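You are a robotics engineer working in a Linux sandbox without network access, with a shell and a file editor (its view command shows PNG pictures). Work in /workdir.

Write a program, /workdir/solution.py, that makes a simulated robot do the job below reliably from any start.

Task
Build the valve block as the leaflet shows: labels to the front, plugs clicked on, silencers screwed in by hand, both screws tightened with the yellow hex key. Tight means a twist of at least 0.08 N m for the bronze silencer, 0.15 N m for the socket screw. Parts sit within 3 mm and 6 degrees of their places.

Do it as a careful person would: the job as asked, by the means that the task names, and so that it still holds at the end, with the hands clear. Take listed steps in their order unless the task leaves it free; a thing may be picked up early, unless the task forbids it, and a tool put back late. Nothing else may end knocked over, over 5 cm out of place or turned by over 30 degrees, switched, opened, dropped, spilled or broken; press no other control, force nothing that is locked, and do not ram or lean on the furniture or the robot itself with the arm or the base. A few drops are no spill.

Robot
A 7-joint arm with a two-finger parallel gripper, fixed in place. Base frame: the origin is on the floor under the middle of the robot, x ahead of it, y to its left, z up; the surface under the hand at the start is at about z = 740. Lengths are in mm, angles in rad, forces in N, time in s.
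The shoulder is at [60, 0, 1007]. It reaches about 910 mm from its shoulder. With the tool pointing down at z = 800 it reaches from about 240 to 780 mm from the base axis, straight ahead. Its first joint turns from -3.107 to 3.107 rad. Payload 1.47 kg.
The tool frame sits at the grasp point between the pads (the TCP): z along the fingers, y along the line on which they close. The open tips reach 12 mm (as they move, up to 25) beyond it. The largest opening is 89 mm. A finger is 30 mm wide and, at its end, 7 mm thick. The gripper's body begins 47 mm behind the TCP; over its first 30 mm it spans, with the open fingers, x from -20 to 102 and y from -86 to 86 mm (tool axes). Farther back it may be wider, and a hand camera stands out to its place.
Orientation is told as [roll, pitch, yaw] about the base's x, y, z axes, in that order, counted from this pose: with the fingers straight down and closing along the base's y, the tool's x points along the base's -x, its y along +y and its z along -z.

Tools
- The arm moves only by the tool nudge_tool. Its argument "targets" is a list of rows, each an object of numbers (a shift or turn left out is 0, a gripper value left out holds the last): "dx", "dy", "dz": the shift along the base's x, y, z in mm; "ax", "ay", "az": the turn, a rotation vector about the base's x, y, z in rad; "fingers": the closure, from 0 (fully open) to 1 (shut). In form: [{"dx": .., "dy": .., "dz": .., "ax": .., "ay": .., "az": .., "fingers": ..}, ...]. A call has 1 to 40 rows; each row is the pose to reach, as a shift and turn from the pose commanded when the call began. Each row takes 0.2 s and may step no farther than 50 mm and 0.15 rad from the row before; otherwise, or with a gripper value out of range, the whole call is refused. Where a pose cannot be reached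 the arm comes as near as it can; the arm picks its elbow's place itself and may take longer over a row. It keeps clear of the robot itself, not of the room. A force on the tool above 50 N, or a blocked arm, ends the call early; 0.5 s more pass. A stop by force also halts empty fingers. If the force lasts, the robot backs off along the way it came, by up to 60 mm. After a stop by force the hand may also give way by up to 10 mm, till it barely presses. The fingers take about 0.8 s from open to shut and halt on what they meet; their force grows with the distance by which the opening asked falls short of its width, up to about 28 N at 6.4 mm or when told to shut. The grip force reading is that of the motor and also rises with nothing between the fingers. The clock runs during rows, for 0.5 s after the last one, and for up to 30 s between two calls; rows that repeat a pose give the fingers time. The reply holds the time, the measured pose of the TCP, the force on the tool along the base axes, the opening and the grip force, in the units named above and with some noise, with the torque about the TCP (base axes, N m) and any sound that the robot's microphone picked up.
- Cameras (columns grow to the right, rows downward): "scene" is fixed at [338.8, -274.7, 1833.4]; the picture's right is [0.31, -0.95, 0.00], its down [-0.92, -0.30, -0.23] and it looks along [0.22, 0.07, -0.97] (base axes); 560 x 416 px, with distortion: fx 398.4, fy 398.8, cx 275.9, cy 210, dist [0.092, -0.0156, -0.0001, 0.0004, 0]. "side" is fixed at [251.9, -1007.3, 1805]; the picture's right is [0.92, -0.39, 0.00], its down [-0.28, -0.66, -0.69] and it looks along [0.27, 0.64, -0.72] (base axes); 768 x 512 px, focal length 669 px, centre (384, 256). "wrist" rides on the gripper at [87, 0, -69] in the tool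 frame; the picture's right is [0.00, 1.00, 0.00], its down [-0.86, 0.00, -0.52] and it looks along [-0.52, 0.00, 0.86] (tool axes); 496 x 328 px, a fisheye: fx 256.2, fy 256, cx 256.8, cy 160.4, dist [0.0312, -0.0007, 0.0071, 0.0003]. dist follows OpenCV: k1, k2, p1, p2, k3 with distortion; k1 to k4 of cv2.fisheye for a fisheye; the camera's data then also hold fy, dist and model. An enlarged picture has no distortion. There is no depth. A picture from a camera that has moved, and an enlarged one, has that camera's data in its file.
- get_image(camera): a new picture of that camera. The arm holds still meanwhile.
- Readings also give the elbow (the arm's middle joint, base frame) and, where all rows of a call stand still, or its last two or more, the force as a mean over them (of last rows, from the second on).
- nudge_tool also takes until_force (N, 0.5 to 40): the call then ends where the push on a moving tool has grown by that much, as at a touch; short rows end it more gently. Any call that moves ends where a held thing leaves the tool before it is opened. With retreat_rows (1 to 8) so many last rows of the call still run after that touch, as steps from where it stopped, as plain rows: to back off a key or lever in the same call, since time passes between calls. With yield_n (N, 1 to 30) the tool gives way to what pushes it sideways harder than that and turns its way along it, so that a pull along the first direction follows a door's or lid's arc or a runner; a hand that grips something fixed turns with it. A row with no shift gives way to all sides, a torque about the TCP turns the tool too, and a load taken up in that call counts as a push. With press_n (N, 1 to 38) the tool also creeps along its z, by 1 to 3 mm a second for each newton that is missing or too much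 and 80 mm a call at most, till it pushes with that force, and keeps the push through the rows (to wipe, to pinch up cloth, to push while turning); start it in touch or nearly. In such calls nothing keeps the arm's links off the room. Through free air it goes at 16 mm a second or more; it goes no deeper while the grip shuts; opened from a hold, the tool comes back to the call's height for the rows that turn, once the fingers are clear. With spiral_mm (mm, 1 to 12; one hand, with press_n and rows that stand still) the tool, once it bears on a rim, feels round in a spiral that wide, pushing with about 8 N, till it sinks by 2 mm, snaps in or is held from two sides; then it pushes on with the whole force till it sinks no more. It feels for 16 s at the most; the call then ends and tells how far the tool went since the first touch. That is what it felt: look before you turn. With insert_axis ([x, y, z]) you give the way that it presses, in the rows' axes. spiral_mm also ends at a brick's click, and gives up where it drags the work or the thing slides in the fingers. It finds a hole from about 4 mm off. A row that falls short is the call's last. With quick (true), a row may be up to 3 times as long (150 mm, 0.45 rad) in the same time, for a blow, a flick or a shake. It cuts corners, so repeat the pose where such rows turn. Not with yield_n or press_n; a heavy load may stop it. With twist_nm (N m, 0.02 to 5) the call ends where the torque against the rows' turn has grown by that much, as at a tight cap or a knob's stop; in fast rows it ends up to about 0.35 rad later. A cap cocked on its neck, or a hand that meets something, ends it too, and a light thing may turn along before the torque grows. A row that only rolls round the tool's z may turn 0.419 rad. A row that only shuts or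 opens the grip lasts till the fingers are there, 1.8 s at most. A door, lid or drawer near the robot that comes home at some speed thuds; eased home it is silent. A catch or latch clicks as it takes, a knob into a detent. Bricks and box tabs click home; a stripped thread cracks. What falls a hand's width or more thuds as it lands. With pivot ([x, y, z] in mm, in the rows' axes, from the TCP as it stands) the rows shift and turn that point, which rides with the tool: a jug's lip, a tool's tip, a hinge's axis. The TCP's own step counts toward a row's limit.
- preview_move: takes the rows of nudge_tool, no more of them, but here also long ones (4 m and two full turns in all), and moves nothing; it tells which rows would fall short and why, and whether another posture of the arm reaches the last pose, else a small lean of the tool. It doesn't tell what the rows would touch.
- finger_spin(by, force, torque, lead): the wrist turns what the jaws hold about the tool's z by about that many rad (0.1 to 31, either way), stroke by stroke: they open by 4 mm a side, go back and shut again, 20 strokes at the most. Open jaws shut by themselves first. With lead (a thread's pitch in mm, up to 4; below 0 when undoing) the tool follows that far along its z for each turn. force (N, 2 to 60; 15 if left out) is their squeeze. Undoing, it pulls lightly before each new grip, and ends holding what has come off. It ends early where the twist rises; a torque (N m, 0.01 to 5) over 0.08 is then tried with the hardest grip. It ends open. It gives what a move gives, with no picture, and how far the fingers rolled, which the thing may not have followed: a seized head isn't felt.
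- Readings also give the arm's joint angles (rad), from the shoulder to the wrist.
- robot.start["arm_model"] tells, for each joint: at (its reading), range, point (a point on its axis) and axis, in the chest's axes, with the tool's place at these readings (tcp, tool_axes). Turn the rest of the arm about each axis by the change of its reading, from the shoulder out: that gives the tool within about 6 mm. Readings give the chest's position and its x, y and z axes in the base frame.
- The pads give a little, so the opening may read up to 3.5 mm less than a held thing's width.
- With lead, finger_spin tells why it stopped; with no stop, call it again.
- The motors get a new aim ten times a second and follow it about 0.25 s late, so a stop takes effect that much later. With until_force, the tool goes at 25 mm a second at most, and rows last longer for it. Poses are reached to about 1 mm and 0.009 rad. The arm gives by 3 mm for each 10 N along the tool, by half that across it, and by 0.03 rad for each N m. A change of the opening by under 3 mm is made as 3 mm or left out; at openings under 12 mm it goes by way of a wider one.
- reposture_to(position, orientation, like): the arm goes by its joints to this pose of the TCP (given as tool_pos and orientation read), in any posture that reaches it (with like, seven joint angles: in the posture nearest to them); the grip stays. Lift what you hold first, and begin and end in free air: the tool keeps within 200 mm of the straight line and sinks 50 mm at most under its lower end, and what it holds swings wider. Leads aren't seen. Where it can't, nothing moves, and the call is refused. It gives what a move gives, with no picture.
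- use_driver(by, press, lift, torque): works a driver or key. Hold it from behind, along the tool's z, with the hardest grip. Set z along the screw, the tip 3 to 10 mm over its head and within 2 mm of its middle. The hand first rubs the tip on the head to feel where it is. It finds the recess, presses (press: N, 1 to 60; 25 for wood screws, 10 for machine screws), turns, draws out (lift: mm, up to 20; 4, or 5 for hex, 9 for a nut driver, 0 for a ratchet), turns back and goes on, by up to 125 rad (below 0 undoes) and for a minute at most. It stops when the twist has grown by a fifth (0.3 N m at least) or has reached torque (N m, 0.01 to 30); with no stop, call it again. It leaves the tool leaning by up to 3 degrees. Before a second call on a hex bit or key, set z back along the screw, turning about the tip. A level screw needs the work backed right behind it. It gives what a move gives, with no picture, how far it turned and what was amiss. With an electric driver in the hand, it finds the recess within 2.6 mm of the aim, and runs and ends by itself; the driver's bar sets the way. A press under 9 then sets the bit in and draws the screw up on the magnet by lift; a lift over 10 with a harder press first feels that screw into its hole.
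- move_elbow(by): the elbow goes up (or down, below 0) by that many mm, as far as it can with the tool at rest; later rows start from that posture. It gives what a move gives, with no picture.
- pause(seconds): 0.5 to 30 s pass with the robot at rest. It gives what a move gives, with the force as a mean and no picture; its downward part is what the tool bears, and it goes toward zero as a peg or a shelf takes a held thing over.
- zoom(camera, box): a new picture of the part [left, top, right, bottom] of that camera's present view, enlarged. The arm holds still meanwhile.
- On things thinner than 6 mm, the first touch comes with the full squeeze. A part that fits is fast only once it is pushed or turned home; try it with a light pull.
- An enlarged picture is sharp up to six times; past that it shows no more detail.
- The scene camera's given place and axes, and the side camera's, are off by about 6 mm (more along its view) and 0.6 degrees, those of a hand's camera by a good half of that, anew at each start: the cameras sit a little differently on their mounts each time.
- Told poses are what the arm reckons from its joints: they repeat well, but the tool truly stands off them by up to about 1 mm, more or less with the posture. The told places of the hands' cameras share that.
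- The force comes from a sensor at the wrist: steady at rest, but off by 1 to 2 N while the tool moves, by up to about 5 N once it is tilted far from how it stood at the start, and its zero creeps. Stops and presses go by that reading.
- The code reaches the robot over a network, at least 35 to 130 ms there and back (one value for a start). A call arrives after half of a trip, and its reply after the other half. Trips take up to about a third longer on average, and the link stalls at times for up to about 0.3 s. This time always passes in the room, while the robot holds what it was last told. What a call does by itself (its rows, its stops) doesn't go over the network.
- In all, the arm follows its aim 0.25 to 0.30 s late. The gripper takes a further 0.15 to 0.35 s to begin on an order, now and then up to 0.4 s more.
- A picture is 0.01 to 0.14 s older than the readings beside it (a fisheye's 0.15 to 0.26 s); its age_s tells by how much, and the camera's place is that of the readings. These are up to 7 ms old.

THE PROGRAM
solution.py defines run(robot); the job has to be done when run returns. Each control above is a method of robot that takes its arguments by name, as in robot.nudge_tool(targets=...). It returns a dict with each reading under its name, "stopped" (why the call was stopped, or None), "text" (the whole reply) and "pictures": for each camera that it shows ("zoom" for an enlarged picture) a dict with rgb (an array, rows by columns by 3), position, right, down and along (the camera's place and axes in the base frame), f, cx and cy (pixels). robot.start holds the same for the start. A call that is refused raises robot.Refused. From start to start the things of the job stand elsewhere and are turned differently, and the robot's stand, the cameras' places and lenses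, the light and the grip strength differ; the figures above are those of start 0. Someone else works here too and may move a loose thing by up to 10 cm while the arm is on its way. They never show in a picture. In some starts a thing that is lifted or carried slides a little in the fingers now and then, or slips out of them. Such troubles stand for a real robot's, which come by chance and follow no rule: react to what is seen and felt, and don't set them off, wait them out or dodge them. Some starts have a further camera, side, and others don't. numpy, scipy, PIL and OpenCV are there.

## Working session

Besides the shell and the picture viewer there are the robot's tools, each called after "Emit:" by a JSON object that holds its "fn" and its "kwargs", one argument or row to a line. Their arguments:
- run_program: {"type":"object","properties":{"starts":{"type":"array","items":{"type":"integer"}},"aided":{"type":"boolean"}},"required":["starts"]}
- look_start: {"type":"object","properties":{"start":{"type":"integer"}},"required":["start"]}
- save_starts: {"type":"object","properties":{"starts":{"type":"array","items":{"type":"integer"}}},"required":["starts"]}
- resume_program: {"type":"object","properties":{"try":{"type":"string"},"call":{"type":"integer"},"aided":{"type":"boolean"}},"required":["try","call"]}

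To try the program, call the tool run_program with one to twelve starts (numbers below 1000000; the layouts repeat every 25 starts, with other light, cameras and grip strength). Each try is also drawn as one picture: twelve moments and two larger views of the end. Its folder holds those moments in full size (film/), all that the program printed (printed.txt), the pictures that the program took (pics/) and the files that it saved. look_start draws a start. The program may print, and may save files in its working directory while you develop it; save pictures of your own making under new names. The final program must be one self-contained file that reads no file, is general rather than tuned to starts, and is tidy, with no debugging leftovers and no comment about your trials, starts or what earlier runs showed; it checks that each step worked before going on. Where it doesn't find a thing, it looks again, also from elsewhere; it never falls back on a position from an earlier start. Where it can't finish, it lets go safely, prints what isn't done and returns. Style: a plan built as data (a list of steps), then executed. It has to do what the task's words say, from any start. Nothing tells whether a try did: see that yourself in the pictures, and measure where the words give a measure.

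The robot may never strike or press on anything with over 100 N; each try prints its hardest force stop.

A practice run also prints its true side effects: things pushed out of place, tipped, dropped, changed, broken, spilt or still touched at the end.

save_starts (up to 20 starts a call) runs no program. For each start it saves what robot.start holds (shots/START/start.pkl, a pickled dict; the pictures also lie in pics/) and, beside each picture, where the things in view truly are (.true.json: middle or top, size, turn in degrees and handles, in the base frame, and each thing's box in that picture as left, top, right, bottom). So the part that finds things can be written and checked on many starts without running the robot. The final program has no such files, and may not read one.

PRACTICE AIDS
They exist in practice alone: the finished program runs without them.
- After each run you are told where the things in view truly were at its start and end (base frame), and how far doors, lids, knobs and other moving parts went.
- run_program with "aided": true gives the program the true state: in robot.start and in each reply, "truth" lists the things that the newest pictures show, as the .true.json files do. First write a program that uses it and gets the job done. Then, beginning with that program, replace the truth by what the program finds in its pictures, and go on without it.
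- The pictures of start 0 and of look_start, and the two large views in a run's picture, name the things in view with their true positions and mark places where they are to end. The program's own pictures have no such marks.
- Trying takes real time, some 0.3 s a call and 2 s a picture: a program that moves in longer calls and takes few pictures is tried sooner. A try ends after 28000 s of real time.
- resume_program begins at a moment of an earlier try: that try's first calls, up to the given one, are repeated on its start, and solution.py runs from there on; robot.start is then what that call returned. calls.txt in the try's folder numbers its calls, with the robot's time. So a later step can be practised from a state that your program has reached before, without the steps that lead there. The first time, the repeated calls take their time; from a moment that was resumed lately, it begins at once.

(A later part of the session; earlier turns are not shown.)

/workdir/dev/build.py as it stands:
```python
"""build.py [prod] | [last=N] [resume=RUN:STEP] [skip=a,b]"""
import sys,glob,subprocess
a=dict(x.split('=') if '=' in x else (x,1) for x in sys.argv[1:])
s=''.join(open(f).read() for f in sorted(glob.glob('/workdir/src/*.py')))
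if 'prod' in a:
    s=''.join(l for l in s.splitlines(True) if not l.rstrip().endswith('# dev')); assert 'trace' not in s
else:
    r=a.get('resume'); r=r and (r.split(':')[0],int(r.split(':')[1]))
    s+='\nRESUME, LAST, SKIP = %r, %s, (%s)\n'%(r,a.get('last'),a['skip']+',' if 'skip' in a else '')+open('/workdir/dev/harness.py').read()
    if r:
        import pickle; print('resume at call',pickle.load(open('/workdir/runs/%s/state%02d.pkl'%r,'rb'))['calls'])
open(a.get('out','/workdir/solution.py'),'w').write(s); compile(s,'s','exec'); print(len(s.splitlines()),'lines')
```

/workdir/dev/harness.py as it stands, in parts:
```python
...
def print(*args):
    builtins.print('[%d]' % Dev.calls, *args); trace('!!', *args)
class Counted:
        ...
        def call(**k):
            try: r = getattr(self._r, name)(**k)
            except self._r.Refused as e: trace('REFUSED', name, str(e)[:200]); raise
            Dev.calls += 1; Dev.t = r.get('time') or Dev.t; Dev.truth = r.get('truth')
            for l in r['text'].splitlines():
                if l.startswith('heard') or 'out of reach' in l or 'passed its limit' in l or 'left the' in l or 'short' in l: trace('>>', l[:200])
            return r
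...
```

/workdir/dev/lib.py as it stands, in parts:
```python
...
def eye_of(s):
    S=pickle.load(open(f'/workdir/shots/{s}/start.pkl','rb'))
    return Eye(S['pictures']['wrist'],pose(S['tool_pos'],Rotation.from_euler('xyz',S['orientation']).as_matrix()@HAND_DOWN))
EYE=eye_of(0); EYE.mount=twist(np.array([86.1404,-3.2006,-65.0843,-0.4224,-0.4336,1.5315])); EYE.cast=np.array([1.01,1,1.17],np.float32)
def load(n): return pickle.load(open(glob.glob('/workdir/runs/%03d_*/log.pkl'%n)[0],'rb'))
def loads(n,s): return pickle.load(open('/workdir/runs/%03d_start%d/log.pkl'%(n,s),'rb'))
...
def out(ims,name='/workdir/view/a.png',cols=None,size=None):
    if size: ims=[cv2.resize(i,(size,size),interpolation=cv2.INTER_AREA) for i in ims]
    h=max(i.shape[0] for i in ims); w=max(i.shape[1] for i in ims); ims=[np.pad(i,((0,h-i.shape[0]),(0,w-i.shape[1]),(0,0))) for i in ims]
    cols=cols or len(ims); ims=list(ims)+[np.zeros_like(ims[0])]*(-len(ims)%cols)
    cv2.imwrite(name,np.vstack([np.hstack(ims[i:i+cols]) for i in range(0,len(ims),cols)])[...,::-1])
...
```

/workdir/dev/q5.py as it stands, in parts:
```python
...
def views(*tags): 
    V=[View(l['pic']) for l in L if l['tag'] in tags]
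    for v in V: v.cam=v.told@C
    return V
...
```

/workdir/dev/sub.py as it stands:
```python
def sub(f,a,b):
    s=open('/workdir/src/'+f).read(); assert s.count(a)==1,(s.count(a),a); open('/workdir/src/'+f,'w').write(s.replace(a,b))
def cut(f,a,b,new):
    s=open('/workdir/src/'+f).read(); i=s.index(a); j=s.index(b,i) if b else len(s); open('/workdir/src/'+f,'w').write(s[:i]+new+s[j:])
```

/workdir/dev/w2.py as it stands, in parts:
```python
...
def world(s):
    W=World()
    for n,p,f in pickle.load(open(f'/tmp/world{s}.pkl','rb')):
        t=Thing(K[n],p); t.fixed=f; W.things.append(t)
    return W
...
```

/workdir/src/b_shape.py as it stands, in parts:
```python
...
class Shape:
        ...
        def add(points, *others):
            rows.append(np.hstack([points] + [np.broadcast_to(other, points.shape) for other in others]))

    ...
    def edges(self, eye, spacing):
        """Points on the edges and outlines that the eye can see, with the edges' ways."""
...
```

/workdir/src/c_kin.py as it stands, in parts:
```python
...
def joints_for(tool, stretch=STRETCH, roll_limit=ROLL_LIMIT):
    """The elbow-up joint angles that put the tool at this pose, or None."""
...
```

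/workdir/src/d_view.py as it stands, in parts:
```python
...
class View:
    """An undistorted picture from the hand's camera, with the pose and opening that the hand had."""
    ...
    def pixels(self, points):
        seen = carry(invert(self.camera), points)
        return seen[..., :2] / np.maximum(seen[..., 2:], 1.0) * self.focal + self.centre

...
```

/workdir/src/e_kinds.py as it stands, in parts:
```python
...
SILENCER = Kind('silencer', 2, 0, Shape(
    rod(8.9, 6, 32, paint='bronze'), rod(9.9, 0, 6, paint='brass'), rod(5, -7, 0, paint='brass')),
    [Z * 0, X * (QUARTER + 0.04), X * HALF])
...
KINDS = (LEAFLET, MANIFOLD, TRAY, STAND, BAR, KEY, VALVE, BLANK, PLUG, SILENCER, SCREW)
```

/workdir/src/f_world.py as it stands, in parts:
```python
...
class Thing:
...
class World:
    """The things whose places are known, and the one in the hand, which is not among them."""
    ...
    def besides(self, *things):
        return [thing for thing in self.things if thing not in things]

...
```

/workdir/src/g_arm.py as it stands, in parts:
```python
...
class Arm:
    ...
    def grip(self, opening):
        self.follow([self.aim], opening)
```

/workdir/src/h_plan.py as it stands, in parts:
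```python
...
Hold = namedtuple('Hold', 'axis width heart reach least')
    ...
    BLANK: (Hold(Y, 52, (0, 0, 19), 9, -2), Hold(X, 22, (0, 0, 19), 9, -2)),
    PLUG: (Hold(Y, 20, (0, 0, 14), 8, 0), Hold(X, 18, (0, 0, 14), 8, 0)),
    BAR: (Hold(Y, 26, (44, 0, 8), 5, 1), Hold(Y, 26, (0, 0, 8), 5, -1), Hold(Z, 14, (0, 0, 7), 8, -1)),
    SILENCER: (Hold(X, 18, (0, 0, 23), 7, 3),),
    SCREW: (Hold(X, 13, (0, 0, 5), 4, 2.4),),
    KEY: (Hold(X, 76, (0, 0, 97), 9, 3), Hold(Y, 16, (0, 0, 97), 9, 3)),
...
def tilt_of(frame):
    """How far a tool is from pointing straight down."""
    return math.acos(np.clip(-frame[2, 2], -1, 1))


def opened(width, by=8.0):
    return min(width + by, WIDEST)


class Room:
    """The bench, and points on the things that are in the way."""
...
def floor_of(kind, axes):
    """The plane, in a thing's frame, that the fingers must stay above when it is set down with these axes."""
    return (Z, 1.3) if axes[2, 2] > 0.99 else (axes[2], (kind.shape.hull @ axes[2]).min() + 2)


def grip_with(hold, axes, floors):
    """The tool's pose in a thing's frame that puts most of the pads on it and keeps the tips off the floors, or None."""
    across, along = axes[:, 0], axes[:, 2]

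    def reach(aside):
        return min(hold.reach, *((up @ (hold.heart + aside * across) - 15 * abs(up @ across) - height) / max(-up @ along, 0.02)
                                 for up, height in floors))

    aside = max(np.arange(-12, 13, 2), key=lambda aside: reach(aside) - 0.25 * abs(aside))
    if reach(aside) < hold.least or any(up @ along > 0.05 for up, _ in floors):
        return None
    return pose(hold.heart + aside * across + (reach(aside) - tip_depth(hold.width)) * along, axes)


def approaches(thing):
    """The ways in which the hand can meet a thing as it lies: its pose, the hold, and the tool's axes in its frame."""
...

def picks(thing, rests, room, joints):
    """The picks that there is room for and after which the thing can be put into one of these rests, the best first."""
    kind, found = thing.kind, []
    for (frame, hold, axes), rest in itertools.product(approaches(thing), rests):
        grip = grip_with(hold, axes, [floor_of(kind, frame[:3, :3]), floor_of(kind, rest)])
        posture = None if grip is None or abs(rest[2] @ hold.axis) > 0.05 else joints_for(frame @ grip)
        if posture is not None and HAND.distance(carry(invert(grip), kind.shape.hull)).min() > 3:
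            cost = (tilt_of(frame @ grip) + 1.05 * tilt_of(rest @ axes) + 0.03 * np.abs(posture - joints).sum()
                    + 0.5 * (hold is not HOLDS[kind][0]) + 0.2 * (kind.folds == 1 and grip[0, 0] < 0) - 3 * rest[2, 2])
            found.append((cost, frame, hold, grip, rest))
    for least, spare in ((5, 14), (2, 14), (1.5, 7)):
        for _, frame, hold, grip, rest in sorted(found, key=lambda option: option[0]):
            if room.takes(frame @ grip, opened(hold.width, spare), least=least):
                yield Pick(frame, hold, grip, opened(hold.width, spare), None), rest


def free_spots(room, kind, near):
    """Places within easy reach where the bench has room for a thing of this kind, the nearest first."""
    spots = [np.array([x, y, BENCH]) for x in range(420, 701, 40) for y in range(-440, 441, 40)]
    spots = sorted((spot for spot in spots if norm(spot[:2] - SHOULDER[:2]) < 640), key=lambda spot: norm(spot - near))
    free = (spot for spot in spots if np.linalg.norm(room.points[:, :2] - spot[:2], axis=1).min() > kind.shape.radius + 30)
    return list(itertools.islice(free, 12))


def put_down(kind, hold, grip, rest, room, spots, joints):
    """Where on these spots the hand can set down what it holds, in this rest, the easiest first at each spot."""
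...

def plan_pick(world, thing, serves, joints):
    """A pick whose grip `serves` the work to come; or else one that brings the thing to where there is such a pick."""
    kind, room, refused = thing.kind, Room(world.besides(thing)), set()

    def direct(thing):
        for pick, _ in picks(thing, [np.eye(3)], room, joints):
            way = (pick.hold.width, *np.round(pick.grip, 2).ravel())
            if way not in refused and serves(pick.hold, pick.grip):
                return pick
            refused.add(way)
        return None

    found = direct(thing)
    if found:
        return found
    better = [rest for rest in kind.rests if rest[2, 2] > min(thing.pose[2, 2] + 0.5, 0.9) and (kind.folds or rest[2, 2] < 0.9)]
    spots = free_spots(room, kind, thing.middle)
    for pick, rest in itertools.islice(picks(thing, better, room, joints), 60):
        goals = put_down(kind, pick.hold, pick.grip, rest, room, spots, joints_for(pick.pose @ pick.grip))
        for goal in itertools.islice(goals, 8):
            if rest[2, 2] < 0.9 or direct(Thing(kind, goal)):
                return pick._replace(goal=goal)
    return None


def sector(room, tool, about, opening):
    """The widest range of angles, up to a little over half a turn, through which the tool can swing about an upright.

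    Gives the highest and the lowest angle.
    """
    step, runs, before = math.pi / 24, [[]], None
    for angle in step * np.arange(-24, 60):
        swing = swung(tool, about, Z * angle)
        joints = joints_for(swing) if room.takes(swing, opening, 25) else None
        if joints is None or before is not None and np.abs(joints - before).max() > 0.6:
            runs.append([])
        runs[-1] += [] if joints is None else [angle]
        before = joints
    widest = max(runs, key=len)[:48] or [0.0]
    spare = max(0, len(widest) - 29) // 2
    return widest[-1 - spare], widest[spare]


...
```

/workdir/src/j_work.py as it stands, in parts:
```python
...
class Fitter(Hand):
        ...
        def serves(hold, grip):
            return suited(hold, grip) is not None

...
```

```bash
cd /workdir && python3 - <<'EOF'
exec(open('/workdir/dev/sub.py').read())
sub('h_plan.py', "(Z, 1.3) if axes", "(Z, 2.1) if axes")
sub('h_plan.py', "PLUG: (Hold(Y, 20, (0, 0, 14), 8, 0), Hold(X, 18, (0, 0, 14), 8, 0)),", "PLUG: (Hold(Y, 20, (0, 0, 14), 8, -4), Hold(X, 18, (0, 0, 14), 8, -4)),")
sub('h_plan.py', "cost = (tilt_of(frame @ grip) + 1.05 * tilt_of(rest @ axes) +", "tilts = np.array([tilt_of(frame @ grip), tilt_of(rest @ axes)])\n            cost = (tilts @ (1 + tilts) +")
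sub('h_plan.py', " + 0.2 * (kind.folds == 1 and grip[0, 0] < 0) - 3 * rest[2, 2])", " + 0.2 * (kind.folds == 1 and grip[0, 0] < 0))")
sub('h_plan.py', "found.append((cost, frame, hold, grip, rest))", "found.append((cost, frame, hold, grip))")
sub('h_plan.py', "for _, frame, hold, grip, rest in sorted", "for _, frame, hold, grip in sorted")
sub('h_plan.py', "opened(hold.width, spare), None), rest", "opened(hold.width, spare), None)")
sub('h_plan.py', "def picks(thing, rests, room, joints):", "def picks(thing, rest, room, joints):")
sub('h_plan.py', "can be put into one of these rests, the best first", "can be put into this rest, the best first")
sub('h_plan.py', "for (frame, hold, axes), rest in itertools.product(approaches(thing), rests):", "for frame, hold, axes in approaches(thing):")
cut('h_plan.py', 'def plan_pick(', 'def sector(', '''def plan_pick(world, thing, serves, joints):
    """A pick whose grip `serves` the work to come; or else one that brings the thing nearer to such a pick; or None."""
    kind, room, refused, effort = thing.kind, Room(world.besides(thing)), set(), itertools.count()
    spots = free_spots(room, kind, thing.middle)

    def direct(thing):
        for pick in picks(thing, np.eye(3), room, joints):
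            way = (pick.hold.width, *np.round(pick.grip, 2).ravel())
            if way not in refused and serves(pick.hold, pick.grip):
                return pick
            refused.add(way)
        return None

    def plan(thing, regrips):
        if not regrips:
            return direct(thing)
        for rest in kind.rests[:1] if kind.folds and regrips == 1 else kind.rests[kind is SILENCER:]:
            for pick in itertools.islice(picks(thing, rest, room, joints), 6):
                goals = put_down(kind, pick.hold, pick.grip, rest, room, spots, joints_for(pick.pose @ pick.grip))
                for goal in itertools.islice(goals, 14):
                    if next(effort) < 200 and plan(Thing(kind, goal), regrips - 1):
                        return pick._replace(goal=goal)
        return None

    return next(filter(None, (plan(thing, regrips) for regrips in range(3))), None)


''')
EOF
(OMP_NUM_THREADS=1 python3 dev/w2.py 0 1 2 3 4 5 > /tmp/a.txt 2>&1 &) ; OMP_NUM_THREADS=1 python3 dev/w2.py 6 7 8 9 10 11 | cut -d'|' -f3-12; sleep 15; cut -d'|' -f3-12 /tmp/a.txt
```

```text
 val:w52 t0.00 +44 1s | val:w52 t0.00 +44 0s | val:w52 t0.00 +44 0s | bla:w52 t0.00 +44 0s | plu:w20 t0.00 +0 2s | plu:w20 t0.61 R 2s | plu:w20 t0.00 R 1s | cla:w26 t0.00 +66 0s | scr:w13 t0.00 +35 1s | scr:w13 t0.00 +0 1s 
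 val:w52 t0.00 +44 0s | val:w52 t0.00 +44 0s | val:w52 t0.00 +44 0s | bla:w52 t0.17 +44 0s | plu:w20 t0.00 +0 2s | plu:w20 t0.00 R 1s | plu:w18 t0.17 R 0s | cla:w26 t0.00 +66 0s | scr:w13 t0.00 +57 1s | scr:w13 t0.00 +0 1s 
 val:w52 t0.00 +44 1s | val:w22 t0.17 R 1s | val:w22 t0.18 R 0s | bla:w52 t0.00 +44 0s | plu:w20 t0.00 +0 1s | plu:w20 t0.00 +65 1s | plu:w18 t0.00 R 1s | cla:w26 t0.00 +66 0s | scr:w13 t0.00 +57 1s | scr:w13 t0.00 +0 1s 
 val:w52 t0.00 +44 1s | val:w52 t0.00 +44 1s | val:w22 t0.26 R 0s | bla:w52 t0.00 +44 0s | plu:w20 t0.00 +0 1s | plu:w20 t0.00 +65 1s | plu:w20 t0.35 R 1s | cla:w26 t0.00 +66 1s | scr:w13 t0.00 +57 3s | scr:w13 t0.00 +0 2s 
 val:w52 t0.00 +44 3s | val:w52 t0.35 R 2s | val:w22 t0.17 R 1s | bla:w52 t0.00 +44 1s | plu:w18 t0.35 R 9s | plu:w18 t0.00 R 9s | plu:NONE([725.  45. 753.] zz-1.0) 6s | cla:w26 t0.00 +66 1s | scr:w13 t0.00 +34 2s | scr:w13 t0.00 +0 2s 
 val:w52 t0.00 +44 1s | val:w52 t0.00 +44 1s | val:w22 t0.35 R 1s | bla:w52 t0.00 +44 0s | plu:w20 t0.00 +0 6s | plu:w20 t0.00 R 4s | plu:w20 t0.00 R 2s | cla:w26 t0.00 +66 1s | scr:w13 t0.00 +57 2s | scr:w13 t0.00 +13 1s 
 val:w52 t0.09 +44 1s | val:w52 t0.00 +44 0s | val:w52 t0.09 +44 0s | bla:w52 t0.00 +44 0s | plu:w20 t0.00 +0 1s | plu:w20 t0.00 R 1s | plu:w20 t0.35 R 0s | cla:w26 t0.00 +66 1s | scr:w13 t0.00 +56 2s | scr:NONE([ 530. -546.  762.] zz1.0) 1s 
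 val:w52 t0.00 +44 1s | val:w52 t0.00 +44 0s | val:w52 t0.00 +44 0s | bla:w52 t0.00 +44 0s | plu:w20 t0.00 R 2s | plu:w18 t0.09 R 1s | plu:w20 t0.00 R 1s | cla:w26 t0.00 +66 0s | scr:w13 t0.00 +35 1s | scr:w13 t0.00 +0 1s 
 val:w52 t0.00 +44 1s | val:w52 t0.00 +44 1s | val:w52 t0.26 R 0s | bla:w52 t0.00 +44 0s | plu:w20 t0.00 +0 1s | plu:w20 t0.00 R 1s | plu:w18 t0.00 R 0s | cla:w26 t0.00 +66 0s | scr:w13 t0.00 +57 1s | scr:w13 t0.00 +0 1s 
 val:w52 t0.00 +44 2s | val:w52 t0.00 +44 1s | val:w52 t0.00 +44 1s | bla:w52 t0.00 +44 1s | plu:w18 t0.00 R 4s | plu:w20 t0.44 R 2s | plu:w20 t0.00 R 2s | cla:w26 t0.00 +66 1s | scr:w13 t0.00 +57 6s | scr:NONE([ 594. -479.  761.] zz1.0) 2s 
 val:w52 t0.09 +44 2s | val:w52 t0.00 +44 1s | val:w52 t0.00 +44 1s | bla:w52 t0.00 +44 1s | plu:w18 t0.52 R 3s | plu:w20 t0.00 R 5s | plu:w20 t0.00 R 1s | cla:w26 t0.00 +66 2s | scr:w13 t0.00 +57 5s | scr:w13 t0.00 +13 1s 
 val:w52 t0.00 +44 1s | val:w52 t0.00 +44 1s | val:w52 t0.00 +44 1s | bla:w52 t0.17 +44 1s | plu:w20 t0.00 +0 3s | plu:w20 t0.61 R 2s | plu:w20 t0.61 R 1s | cla:w26 t0.00 +66 1s | scr:w13 t0.00 +57 3s | scr:w13 t0.00 +0 1s 
```

```bash
cd /workdir && python3 - <<'EOF'
exec(open('/workdir/dev/sub.py').read())
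sub('h_plan.py', '''    aside = max(np.arange(-12, 13, 2), key=lambda aside: reach(aside) - 0.25 * abs(aside))
''', '''    aside = max(np.arange(-12, 13, 2), key=lambda aside: (reach(aside) >= hold.least, reach(aside) - 0.25 * abs(aside)))
''')
sub('h_plan.py', "Hold(X, 13, (0, 0, 5), 4, 2.4)", "Hold(X, 13, (0, 0, 5), 4, 2)")
sub('h_plan.py', "for regrips in range(3)))", "for regrips in range(4)))")
sub('h_plan.py', "if next(effort) < 200 and", "if next(effort) < 300 and")
EOF
(OMP_NUM_THREADS=1 python3 dev/w2.py 0 > /tmp/a.txt 2>&1 &) ; OMP_NUM_THREADS=1 python3 dev/w2.py 3 10 | cut -d'|' -f7-14;  cut -d'|' -f7-14 /tmp/a.txt; python3 dev/build.py last=3
```

```text
 plu:w18 t0.00 R 4s | plu:w20 t0.44 R 3s | plu:w20 t0.00 R 2s | cla:w26 t0.00 +66 1s | scr:w13 t0.09 +57 3s | scr:w13 t0.00 +0 1s | hex:w76 t0.26 +58 1s | hex:w76 t0.26 +14 1s
 plu:w18 t0.35 R 11s | plu:w18 t0.00 R 9s | plu:w20 t0.04 R 8s | cla:w26 t0.00 +66 1s | scr:w13 t0.00 +34 2s | scr:w13 t0.00 +0 1s | hex:w76 t0.00 +36 1s | hex:w76 t0.00 +14 1s
 plu:w20 t0.00 +0 2s | plu:w20 t0.00 R 1s | plu:w20 t0.35 R 1s | cla:w26 t0.00 +66 1s | scr:w13 t0.00 +56 2s | scr:w13 t0.09 +0 1s | hex:w16 t0.44 +58 1s | hex:w16 t0.44 +58 1s
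1796 lines
```

Emit:
{"fn": "run_program", "kwargs": {
  "starts": [1,2]
}}

```text
start 1: the program ran to its end; ended at 299 s after 191 calls; force stops 0; side effects: none; picture: runs/021_start1/film.png
truly, at the start (base frame, mm): air valve middle [646.0, 142.0, 760.0], turned 2.0 degrees; air valve middle [666.0, 202.0, 760.0], turned -108.0 degrees; air valve middle [713.0, 131.0, 760.0], turned -57.0 degrees; blanking block middle [655.0, 314.0, 757.0], turned -142.0 degrees; clamp bar middle [402.0, -97.0, 747.0], turned -42.0 degrees; indicator plug middle [722.0, 284.0, 753.0], turned -64.0 degrees; indicator plug middle [585.0, 204.0, 749.0], turned 156.0 degrees; indicator plug middle [539.0, 39.0, 753.0], turned -124.0 degrees; bronze silencer middle [530.0, -317.0, 778.0], turned -107.0 degrees; socket screw middle [505.0, -398.0, 761.0], turned -107.0 degrees; bronze silencer middle [518.0, -357.0, 778.0], turned -107.0 degrees; socket screw middle [493.0, -438.0, 761.0], turned -107.0 degrees
truly, at the end (base frame, mm): air valve middle [646.0, 146.0, 760.0], turned 3.0 degrees; air valve middle [666.0, 202.0, 760.0], turned -108.0 degrees; air valve middle [713.0, 131.0, 760.0], turned -57.0 degrees; blanking block middle [655.0, 314.0, 757.0], turned -142.0 degrees; clamp bar middle [402.0, -97.0, 747.0], turned -42.0 degrees; indicator plug middle [722.0, 284.0, 753.0], turned -64.0 degrees; indicator plug middle [585.0, 204.0, 749.0], turned 156.0 degrees; indicator plug middle [539.0, 39.0, 753.0], turned -124.0 degrees; bronze silencer middle [660.0, -13.0, 786.0], turned 21.0 degrees; socket screw middle [505.0, -397.0, 761.0], turned -107.0 degrees; bronze silencer middle [646.0, 77.0, 752.0], turned -138.0 degrees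; socket screw middle [493.0, -438.0, 761.0], turned -107.0 degrees; t-handle hex key middle [662.0, -310.0, 801.0], turned -90.0 degrees; leaflet middle [876.0, -37.0, 873.0], turned -96.0 degrees
[101] start the left silencer in its port: the silencer is not on its seat
[126] start the left silencer in its port: the silencer is not on its seat
[129] start the left silencer in its port: no sure way to pick the silencer was found
[131] start the left silencer in its port: the silencer is not where it was
[183] start the left silencer in its port: no sure way to pick the silencer was found
[185] start the left silencer in its port: no sure way to pick the silencer was found
[187] start the left silencer in its port: no sure way to pick the silencer was found
[189] start the left silencer in its port: no sure way to pick the silencer was found
[191] Not done from step 1 start the left silencer in its port

start 2: the program ran to its end; ended at 353 s after 215 calls; force stops 0; side effects: none; picture: runs/021_start2/film.png
truly, at the start (base frame, mm): air valve middle [683.0, 392.0, 760.0], turned -85.0 degrees; air valve middle [688.0, 276.0, 760.0], turned -123.0 degrees; air valve middle [739.0, 182.0, 760.0], turned -49.0 degrees; blanking block middle [566.0, 467.0, 757.0], turned 120.0 degrees; clamp bar middle [415.0, -136.0, 747.0], turned 30.0 degrees; indicator plug middle [525.0, 206.0, 749.0], turned 28.0 degrees; indicator plug middle [666.0, 221.0, 753.0], turned -99.0 degrees; indicator plug middle [501.0, 127.0, 753.0], turned -98.0 degrees; bronze silencer middle [578.0, -191.0, 778.0], turned -77.0 degrees; socket screw middle [597.0, -273.0, 761.0], turned -77.0 degrees; bronze silencer middle [588.0, -232.0, 778.0], turned -77.0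 degrees; socket screw middle [606.0, -314.0, 761.0], turned -77.0 degrees
truly, at the end (base frame, mm): air valve middle [683.0, 392.0, 760.0], turned -85.0 degrees; air valve middle [688.0, 276.0, 760.0], turned -123.0 degrees; air valve middle [739.0, 182.0, 760.0], turned -49.0 degrees; blanking block middle [566.0, 467.0, 757.0], turned 120.0 degrees; clamp bar middle [415.0, -136.0, 747.0], turned 30.0 degrees; indicator plug middle [525.0, 206.0, 749.0], turned 28.0 degrees; indicator plug middle [666.0, 221.0, 753.0], turned -99.0 degrees; indicator plug middle [501.0, 127.0, 753.0], turned -98.0 degrees; bronze silencer middle [658.0, 122.0, 789.0], turned -174.0 degrees; socket screw middle [597.0, -273.0, 761.0], turned -77.0 degrees; bronze silencer middle [588.0, -232.0, 778.0], turned -77.0 degrees; socket screw middle [606.0, -314.0, 761.0], turned -77.0 degrees; t-handle hex key middle [696.0, -216.0, 801.0], turned -111.0 degrees; key holder middle [696.0, -216.0, 766.0], turned -111.0 degrees; parts holder middle [592.0, -253.0, 753.0], turned -77.0 degrees; leaflet middle [898.0, -67.0, 873.0], turned -86.0 degrees
[101] screw the left silencer tight by hand: the silencer does not run down
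[117] screw the left silencer tight by hand: the silencer does not run down
[133] screw the left silencer tight by hand: the silencer does not run down
[149] screw the left silencer tight by hand: the silencer does not run down
[165] screw the left silencer tight by hand: the silencer does not run down
[181] screw the left silencer tight by hand: the silencer does not run down
[197] screw the left silencer tight by hand: the silencer does not run down
[213] screw the left silencer tight by hand: the silencer does not run down
[215] Not done from step 2 screw the left silencer tight by hand
```

```bash
cd /workdir && ls runs | tail -3; grep -v "noticed" runs/021_start1/log.txt | cut -c1-220 | head -70; echo; grep -v "noticed\|calib " runs/021_start2/log.txt | cut -c1-220 | head -50
```

```text
019_start9
021_start1
021_start2
   0    0.0 ==== step 0 find the parts cpu 0
  25   38.4 calib 5 0.939
  25   38.4 calib 5 0.892
  25   38.4 calib 5 0.947
  25   38.4 calib 5 0.927
  25   38.4 calib 2 0.933
  25   38.4 calib 2 0.891
  25   38.4 calib 2 0.947
  25   38.4 calib 2 0.926
  25   38.4 calibrated 0.237 <[640.2 -80.2 776. ] yaw -1.57 zz 1.00> <[ 83.6  -1.1 -65.5] yaw 1.57 zz 0.85>
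  25   38.4 ==== step 1 start the left silencer in its port cpu 47
  28   71.7 examined silencer <[ 530.6 -316.9  766. ] yaw 0.59 zz 1.00> P(a559 s1.00 p0.87 e0.81 m156) [(0, 0)]
  28   71.7 pick silencer <[ 530.6 -316.9  766. ] yaw -0.26 zz 1.00> 18 <[ 0.  0. 41.] yaw 1.57 zz -1.00> None
  31   76.6 before closing P(a639 s1.00 p0.84 e0.71 m121) 0.538
  37   84.9 base manifold [ 0.32  0.05 -0.  ] P(a9446 s0.50 p0.96 e0.94 m860)
  37   84.9 held 2 [ 0.12 -2.18 -3.37][ 0.099  0.    -0.   ] P(a619 s0.97 p0.69 e0.75 m134) P(a648 s0.98 p0.68 e0.87 m191)
  41   92.1 rim -3.103 stopped in row 8: the force on the tool changed by as much as was asked
  43   93.1 base manifold [ 0.25 -0.31 -0.01] P(a9053 s0.48 p0.98 e0.92 m774)
  43   93.1 held 0 [-0.11  2.12  0.  ][ 0.027 -0.    -0.   ] P(a648 s0.97 p0.55 e0.61 m57) P(a648 s0.97 p0.55 e0.61 m57)
  46   97.2 tap [0. 0. 0.] [-0.44  0.1   5.83] [ 0.2 -0.8  0.2]
  49  100.7 tap [1.5 0.  0. ] [ 0.24 -1.32  6.25] [-0.2  0.   0.7]
  53  105.2 tap [-1.5  0.   0. ] [0.24 0.78 6.15] [-0.3 -0.1  0.1]
  56  108.9 tap [0.75 1.3  0.  ] [ 1.74 -0.92  6.25] [0.  0.5 0.5]
  60  113.6 tap [-0.75 -1.3   0.  ] [-0.76  0.78  6.25] [0.1 0.1 1. ]
  64  118.2 tap [-0.75  1.3   0.  ] [1.84 0.68 6.55] [-0.5 -0.5  0.5]
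  68  122.7 tap [ 0.75 -1.3   0.  ] [-0.56 -0.42  6.55] [ 0.2 -0.3  0.6]
  71  126.3 tap [2.25 1.3  0.  ] [ 1.48 -2.23  6.75] [ 0.1 -0.3  0.9]
  75  131.2 tap [-2.25 -1.3   0.  ] [-1.14  2.53  5.74] [ 0.9 -0.1  0.6]
  79  135.5 tap [0.   2.59 0.  ] [ 2.36 -0.87  6.74] [ 0.  -0.1  0.5]
  83  140.3 tap [-0.   -2.59  0.  ] [-2.22  0.84  6.44] [0.4 0.  0.9]
  86  143.8 tap [-2.25  1.3   0.  ] [1.66 2.43 5.74] [0.  0.2 0.6]
  89  147.5 tap [ 2.25 -1.3   0.  ] [-1.04 -1.87  6.74] [ 0.4 -0.2  0.5]
  93  151.8 tap [3. 0. 0.] [-0.52 -2.06  6.64] [0.2 0.1 0.5]
  96  155.7 tap [-3.  0.  0.] [0.98 3.14 5.34] [-0.2  0.1  1.1]
  96  155.7 home 5.331 []
  98  162.1 wind 3.000 -0.024 [-0.3 -0.8  1.1] None
 101  164.4 measured silencer [-0.04 -0.04  0.03] [-1.32 -1.11  0.33][ 0.    -0.004 -0.002] P(a627 s1.00 p0.20 e0.15 m-187)
 101  164.4 !! start the left silencer in its port: the silencer is not on its seat
 104  169.3 examined silencer <[ 517.6 -358.3  766. ] yaw 2.92 zz 1.00> P(a569 s1.00 p0.90 e0.75 m139) [(1, 0)]
 104  169.3 pick silencer <[ 517.6 -358.3  766. ] yaw 2.68 zz 1.00> 18 <[ 0.  0. 41.] yaw 1.57 zz -1.00> None
 107  174.2 before closing P(a636 s1.00 p0.89 e0.75 m141) 0.157
 113  183.5 base manifold [-0.19  0.31 -0.05] P(a8659 s0.47 p0.97 e0.88 m810)
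 113  183.5 held 1 [ 0.1  -2.25 -2.49][0.034 0.    0.   ] P(a613 s0.96 p0.65 e0.60 m60) P(a516 s0.97 p0.58 e0.86 m108)
 116  188.2 rim 10.986 stopped in row 7: the force on the tool changed by as much as was asked
 118  189.2 base manifold [ 0.32 -0.64  0.01] P(a9071 s0.49 p0.98 e0.88 m835)
 118  189.2 held 2 [  0.46 -10.27   1.5 ][-0.228  0.001  0.   ] P(a558 s1.00 p0.68 e0.33 m-31) P(a418 s0.99 p0.69 e0.68 m60)
 121  194.8 tap [0. 0. 0.] [ 0.15  0.38 -2.84] [-0.1 -0.3 -0.1]
 121  194.8 home -2.829 []
 123  202.0 wind 3.000 -0.010 [ 0.2  0.  -0.1] None
 126  204.3 measured silencer [-0.14 -0.3   0.01] [-2.16 -5.29  0.42][ 0.007 -0.004 -0.   ] P(a157 s1.00 p0.02 e0.04 m-90)
 126  204.3 !! start the left silencer in its port: the silencer is not on its seat
 129  208.7 examined silencer <[647.6  92.  749.8] yaw -0.09 zz -0.04> P(a625 s0.96 p0.90 e0.70 m120) [(15, 1)]
 129  208.7 !! start the left silencer in its port: no sure way to pick the silencer was found
 131  210.8 !! start the left silencer in its port: the silencer is not where it was
 183  290.1 examined silencer <[648.1  91.3 749.9] yaw 0.01 zz -0.04> P(a675 s1.00 p0.91 e0.61 m101) [(124, 46), (142, 46)]
 183  290.1 !! start the left silencer in its port: no sure way to pick the silencer was found
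 185  292.2 examined silencer <[647.8  92.3 749.9] yaw 0.01 zz -0.04> P(a682 s1.00 p0.91 e0.65 m118) [(250, 46)]
 185  292.2 !! start the left silencer in its port: no sure way to pick the silencer was found
 187  294.0 examined silencer <[647.9  91.6 749.9] yaw 0.00 zz -0.04> P(a678 s1.00 p0.91 e0.64 m112) []
 187  294.0 !! start the left silencer in its port: no sure way to pick the silencer was found
 189  295.7 examined silencer <[648.1  91.5 749.9] yaw -0.00 zz -0.04> P(a679 s1.00 p0.91 e0.63 m108) []
 189  295.7 !! start the left silencer in its port: no sure way to pick the silencer was found
 191  299.3 !! Not done from step 1 start the left silencer in its port

   0    0.0 ==== step 0 find the parts cpu 0
  26   38.1 calibrated 0.248 <[640.2  20.3 776. ] yaw -1.58 zz 1.00> <[ 81.8   0.8 -70.3] yaw 1.57 zz 0.85>
  26   38.1 ==== step 1 start the left silencer in its port cpu 44
  29   71.7 examined silencer <[ 578.4 -191.5  766. ] yaw 0.25 zz 1.00> P(a555 s1.00 p0.88 e0.76 m137) [(0, 0)]
  29   71.7 pick silencer <[ 578.4 -191.5  766. ] yaw -0.42 zz 1.00> 18 <[ 0.  0. 41.] yaw 1.57 zz -1.00> None
  32   76.8 before closing P(a627 s1.00 p0.76 e0.71 m113) 0.797
  38   84.2 base manifold [-0.27 -0.3   0.  ] P(a8903 s0.47 p1.00 e0.91 m867)
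  38   84.2 held 2 [ 0.21 -3.32 -3.97][ 0.034 -0.     0.   ] P(a609 s0.96 p0.59 e0.45 m-9) P(a621 s0.98 p0.62 e0.92 m199)
  42   92.0 rim -3.896 stopped in row 10: the force on the tool changed by as much as was asked
  44   93.0 base manifold [-0.38 -0.5   0.  ] P(a8566 s0.45 p0.98 e0.94 m833)
  44   93.0 held 1 [ 0.06  3.64 -0.  ][ 0.068 -0.    -0.   ] P(a611 s0.97 p0.51 e0.57 m31) P(a628 s0.97 p0.57 e0.66 m81)
  46   96.2 tap [0. 0. 0.] [0.36 0.04 6.29] [ 0.1 -0.1  0.5]
  49  100.2 tap [1.5 0.  0. ] [ 0.26 -1.16  6.49] [0.3 0.3 0.8]
  53  105.2 tap [-1.5  0.   0. ] [0.16 0.84 4.99] [-0.3  0.6 -0.8]
  53  105.2 home 4.994 []
  55  111.7 wind 3.000 -0.016 [-1.1  3.   0. ] None
  58  114.0 measured silencer [-1.03 -0.41  0.01] [-0.04 -0.09 -0.06][ 0.     0.003 -0.003] P(a603 s1.00 p0.82 e0.82 m174)
  58  114.0 ==== step 2 screw the left silencer tight by hand cpu 49
  62  121.5 measured silencer [-0.58 -0.15  0.  ] [ 0.01 -0.02  2.48][ 0.001 -0.002  0.   ] P(a580 s1.00 p0.86 e0.74 m143)
  65  134.4 wind 3.796 -0.020 [0.9 0.2 0.5] None
  70  151.9 wind 3.796 0.000 [0.1 0.2 0.4] None
  75  169.5 wind 3.796 -0.000 [0.2 0.5 0.3] None
  80  186.1 wind 3.796 -0.030 [ 1.2 -0.1  0. ] None
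  85  203.2 wind 2.622 0.010 [ 0.9 -0.2  0. ] None
  91  212.0 measured silencer [-0.5  -0.11  0.  ] [-0.04 -0.01 -1.53][ 0.    -0.001  0.001] P(a568 s1.00 p0.85 e0.77 m140)
  95  216.6 measured silencer [-0.46 -0.14  0.01] [-0.01 -0.04 -1.49][ 0.001 -0.001  0.001] P(a573 s1.00 p0.85 e0.76 m136)
  99  220.9 measured silencer [-0.47 -0.05  0.01] [ 0.   -0.05 -1.55][ 0.    -0.001  0.002] P(a573 s1.00 p0.85 e0.77 m141)
 101  224.4 !! screw the left silencer tight by hand: the silencer does not run down
 103  225.8 measured silencer [-0.47 -0.    0.01] [ 0.   -0.06 -1.58][ 0.001 -0.001  0.002] P(a574 s1.00 p0.85 e0.76 m137)
 107  230.3 measured silencer [-0.38 -0.05  0.01] [-0.   -0.05 -1.53][ 0.    -0.001  0.001] P(a573 s1.00 p0.85 e0.77 m139)
 111  234.7 measured silencer [-0.48 -0.17  0.01] [-0.   -0.05 -1.49][ 0.001 -0.001  0.001] P(a573 s1.00 p0.86 e0.77 m139)
 115  239.1 measured silencer [-0.39 -0.04  0.01] [-0.01 -0.06 -1.55][ 0.001 -0.001  0.002] P(a573 s1.00 p0.86 e0.77 m141)
 117  242.6 !! screw the left silencer tight by hand: the silencer does not run down
 119  243.9 measured silencer [-0.54 -0.11  0.01] [-0.02 -0.02 -1.6 ][ 0.    -0.001  0.002] P(a572 s1.00 p0.86 e0.76 m135)
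 123  248.5 measured silencer [-0.57 -0.11  0.  ] [-0.01 -0.02 -1.59][ 0.    -0.001  0.002] P(a573 s1.00 p0.85 e0.77 m139)
 127  252.9 measured silencer [-0.5  -0.17  0.01] [-0.   -0.05 -1.56][ 0.001 -0.001  0.001] P(a573 s1.00 p0.86 e0.78 m145)
 131  257.3 measured silencer [-0.55 -0.2   0.01] [-0.01 -0.01 -1.63][ 0.    -0.001  0.002] P(a573 s1.00 p0.86 e0.76 m137)
 133  260.8 !! screw the left silencer tight by hand: the silencer does not run down
 135  262.1 measured silencer [-0.62 -0.07  0.01] [-0.01 -0.06 -1.51][ 0.001 -0.001  0.001] P(a573 s1.00 p0.86 e0.75 m133)
 139  266.4 measured silencer [-0.42 -0.22  0.01] [-0.   -0.07 -1.5 ][ 0.001 -0.001  0.001] P(a573 s1.00 p0.86 e0.77 m138)
 143  270.9 measured silencer [-0.57 -0.07  0.01] [-0.01 -0.03 -1.55][ 0.001 -0.001  0.001] P(a573 s1.00 p0.86 e0.76 m135)
 147  275.4 measured silencer [-0.61 -0.13  0.01] [-0.02 -0.02 -1.6 ][ 0.    -0.001  0.002] P(a573 s1.00 p0.86 e0.77 m139)
 149  278.9 !! screw the left silencer tight by hand: the silencer does not run down
 151  280.2 measured silencer [-0.4  -0.34  0.01] [-0.01 -0.04 -1.55][ 0.    -0.     0.002] P(a573 s1.00 p0.86 e0.79 m145)
 155  284.6 measured silencer [-0.28 -0.2   0.01] [-0.01 -0.05 -1.58][ 0.001 -0.001  0.001] P(a572 s1.00 p0.86 e0.77 m138)
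 159  289.1 measured silencer [-0.46 -0.29  0.01] [-0.01 -0.01 -1.59][ 0.    -0.001  0.001] P(a572 s1.00 p0.85 e0.77 m140)
 163  293.6 measured silencer [-0.53 -0.22  0.01] [-0.01 -0.06 -1.48][ 0.001 -0.001  0.001] P(a572 s1.00 p0.86 e0.78 m142)
 165  296.9 !! screw the left silencer tight by hand: the silencer does not run down
 167  298.2 measured silencer [-0.37 -0.06  0.01] [ 0.   -0.05 -1.54][ 0.001 -0.001  0.001] P(a573 s1.00 p0.86 e0.77 m141)
 171  302.7 measured silencer [-0.44 -0.03  0.01] [-0.01 -0.04 -1.59][ 0.    -0.001  0.002] P(a573 s1.00 p0.85 e0.76 m136)
```

```bash
cd /workdir && cat >> dev/lib.py <<'EOF'
K={k.name:k for k in KINDS}
def rundir(r): return glob.glob('/workdir/runs/%s*'%r)[0] if not r[-1].isdigit() or '_' not in r else '/workdir/runs/'+r
def recs(r): return {d['call']:d for d in pickle.load(open(rundir(r)+'/views.pkl','rb'))}
def getview(r,call):
    """view, world, held Placed at a call of a run"""
    d=recs(r)[call]; e=eye_of(0); e.mount,e.cast=d['mount'],d['cast']
    fs=sorted(glob.glob(rundir(r)+'/pics/*_zoom.png')); idx=sorted(recs(r)).index(call); f=fs[len(fs)-len(recs(r))+idx]
    v=View(dict(rgb=cv2.imread(f)[...,::-1].copy(),f=d['f'],cx=d['cx'],cy=d['cy']),d['tool'],d['opening'],e)
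    W=World()
    for n,p,fx in d['things']:
        t=Thing(K[n],p); t.fixed=fx; W.things.append(t)
    held=d['held'] and Thing(K[d['held'][0]],d['tool']@d['held'][1])
    return v,W,held
def shown(r,call,k=1.5,plain=False):
    v,W,held=getview(r,call); T=W.things+([held] if held else [])
    g=min(2.5,150/np.percentile(v.rgb,70)); im=cv2.resize(np.clip(v.rgb*float(g),0,255).astype(np.uint8),None,fx=k,fy=k,interpolation=cv2.INTER_CUBIC)
    for t in [] if plain else T:
        p=v.edges(t.shape,t.pose,[o for o in T if o is not t])[0]
        for u in v.pixels(p): cv2.circle(im,tuple(int(x) for x in np.round((u+.5)*k-.5)),1 if k>1.2 else 0,(255,0,255) if t is held else (0,255,0),-1)
    cv2.putText(im,str(call),(3,14),0,0.5,(255,255,0),1); return im
EOF
cat > dev/v.py <<'EOF'
"""v.py RUN k cols call[p] ..."""
exec(open('/workdir/dev/lib.py').read())
out([shown(sys.argv[1],int(c.rstrip('p')),float(sys.argv[2]),c.endswith('p')) for c in sys.argv[4:]],cols=int(sys.argv[3]))
EOF
python3 dev/v.py 021_start2 1.3 3 29 32 38 44 62 91; python3 -c "
import json
for t in json.load(open('/workdir/shots/2/pics/000_scene.true.json'))['things']: print(t)" | grep -i "silencer\|screw"
```

```text
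{'name': 'bronze silencer', 'centre': [578.0, -191.0, 778.0], 'size': [20.0, 20.0, 39.0], 'yaw': -77.0, 'tilt': 0, 'foot_top_z': [759.0, 798.0], 'box': [392, 216, 404, 228]}
{'name': 'socket screw', 'centre': [597.0, -273.0, 761.0], 'size': [13.0, 13.0, 25.0], 'yaw': -77.0, 'tilt': 0, 'foot_top_z': [749.0, 774.0], 'box': [431, 218, 439, 225]}
{'name': 'bronze silencer', 'centre': [588.0, -232.0, 778.0], 'size': [20.0, 20.0, 39.0], 'yaw': -77.0, 'tilt': 0, 'foot_top_z': [759.0, 798.0], 'box': [411, 216, 424, 227]}
{'name': 'socket screw', 'centre': [606.0, -314.0, 761.0], 'size': [13.0, 13.0, 25.0], 'yaw': -77.0, 'tilt': 0, 'foot_top_z': [749.0, 774.0], 'box': [451, 217, 458, 224]}
```

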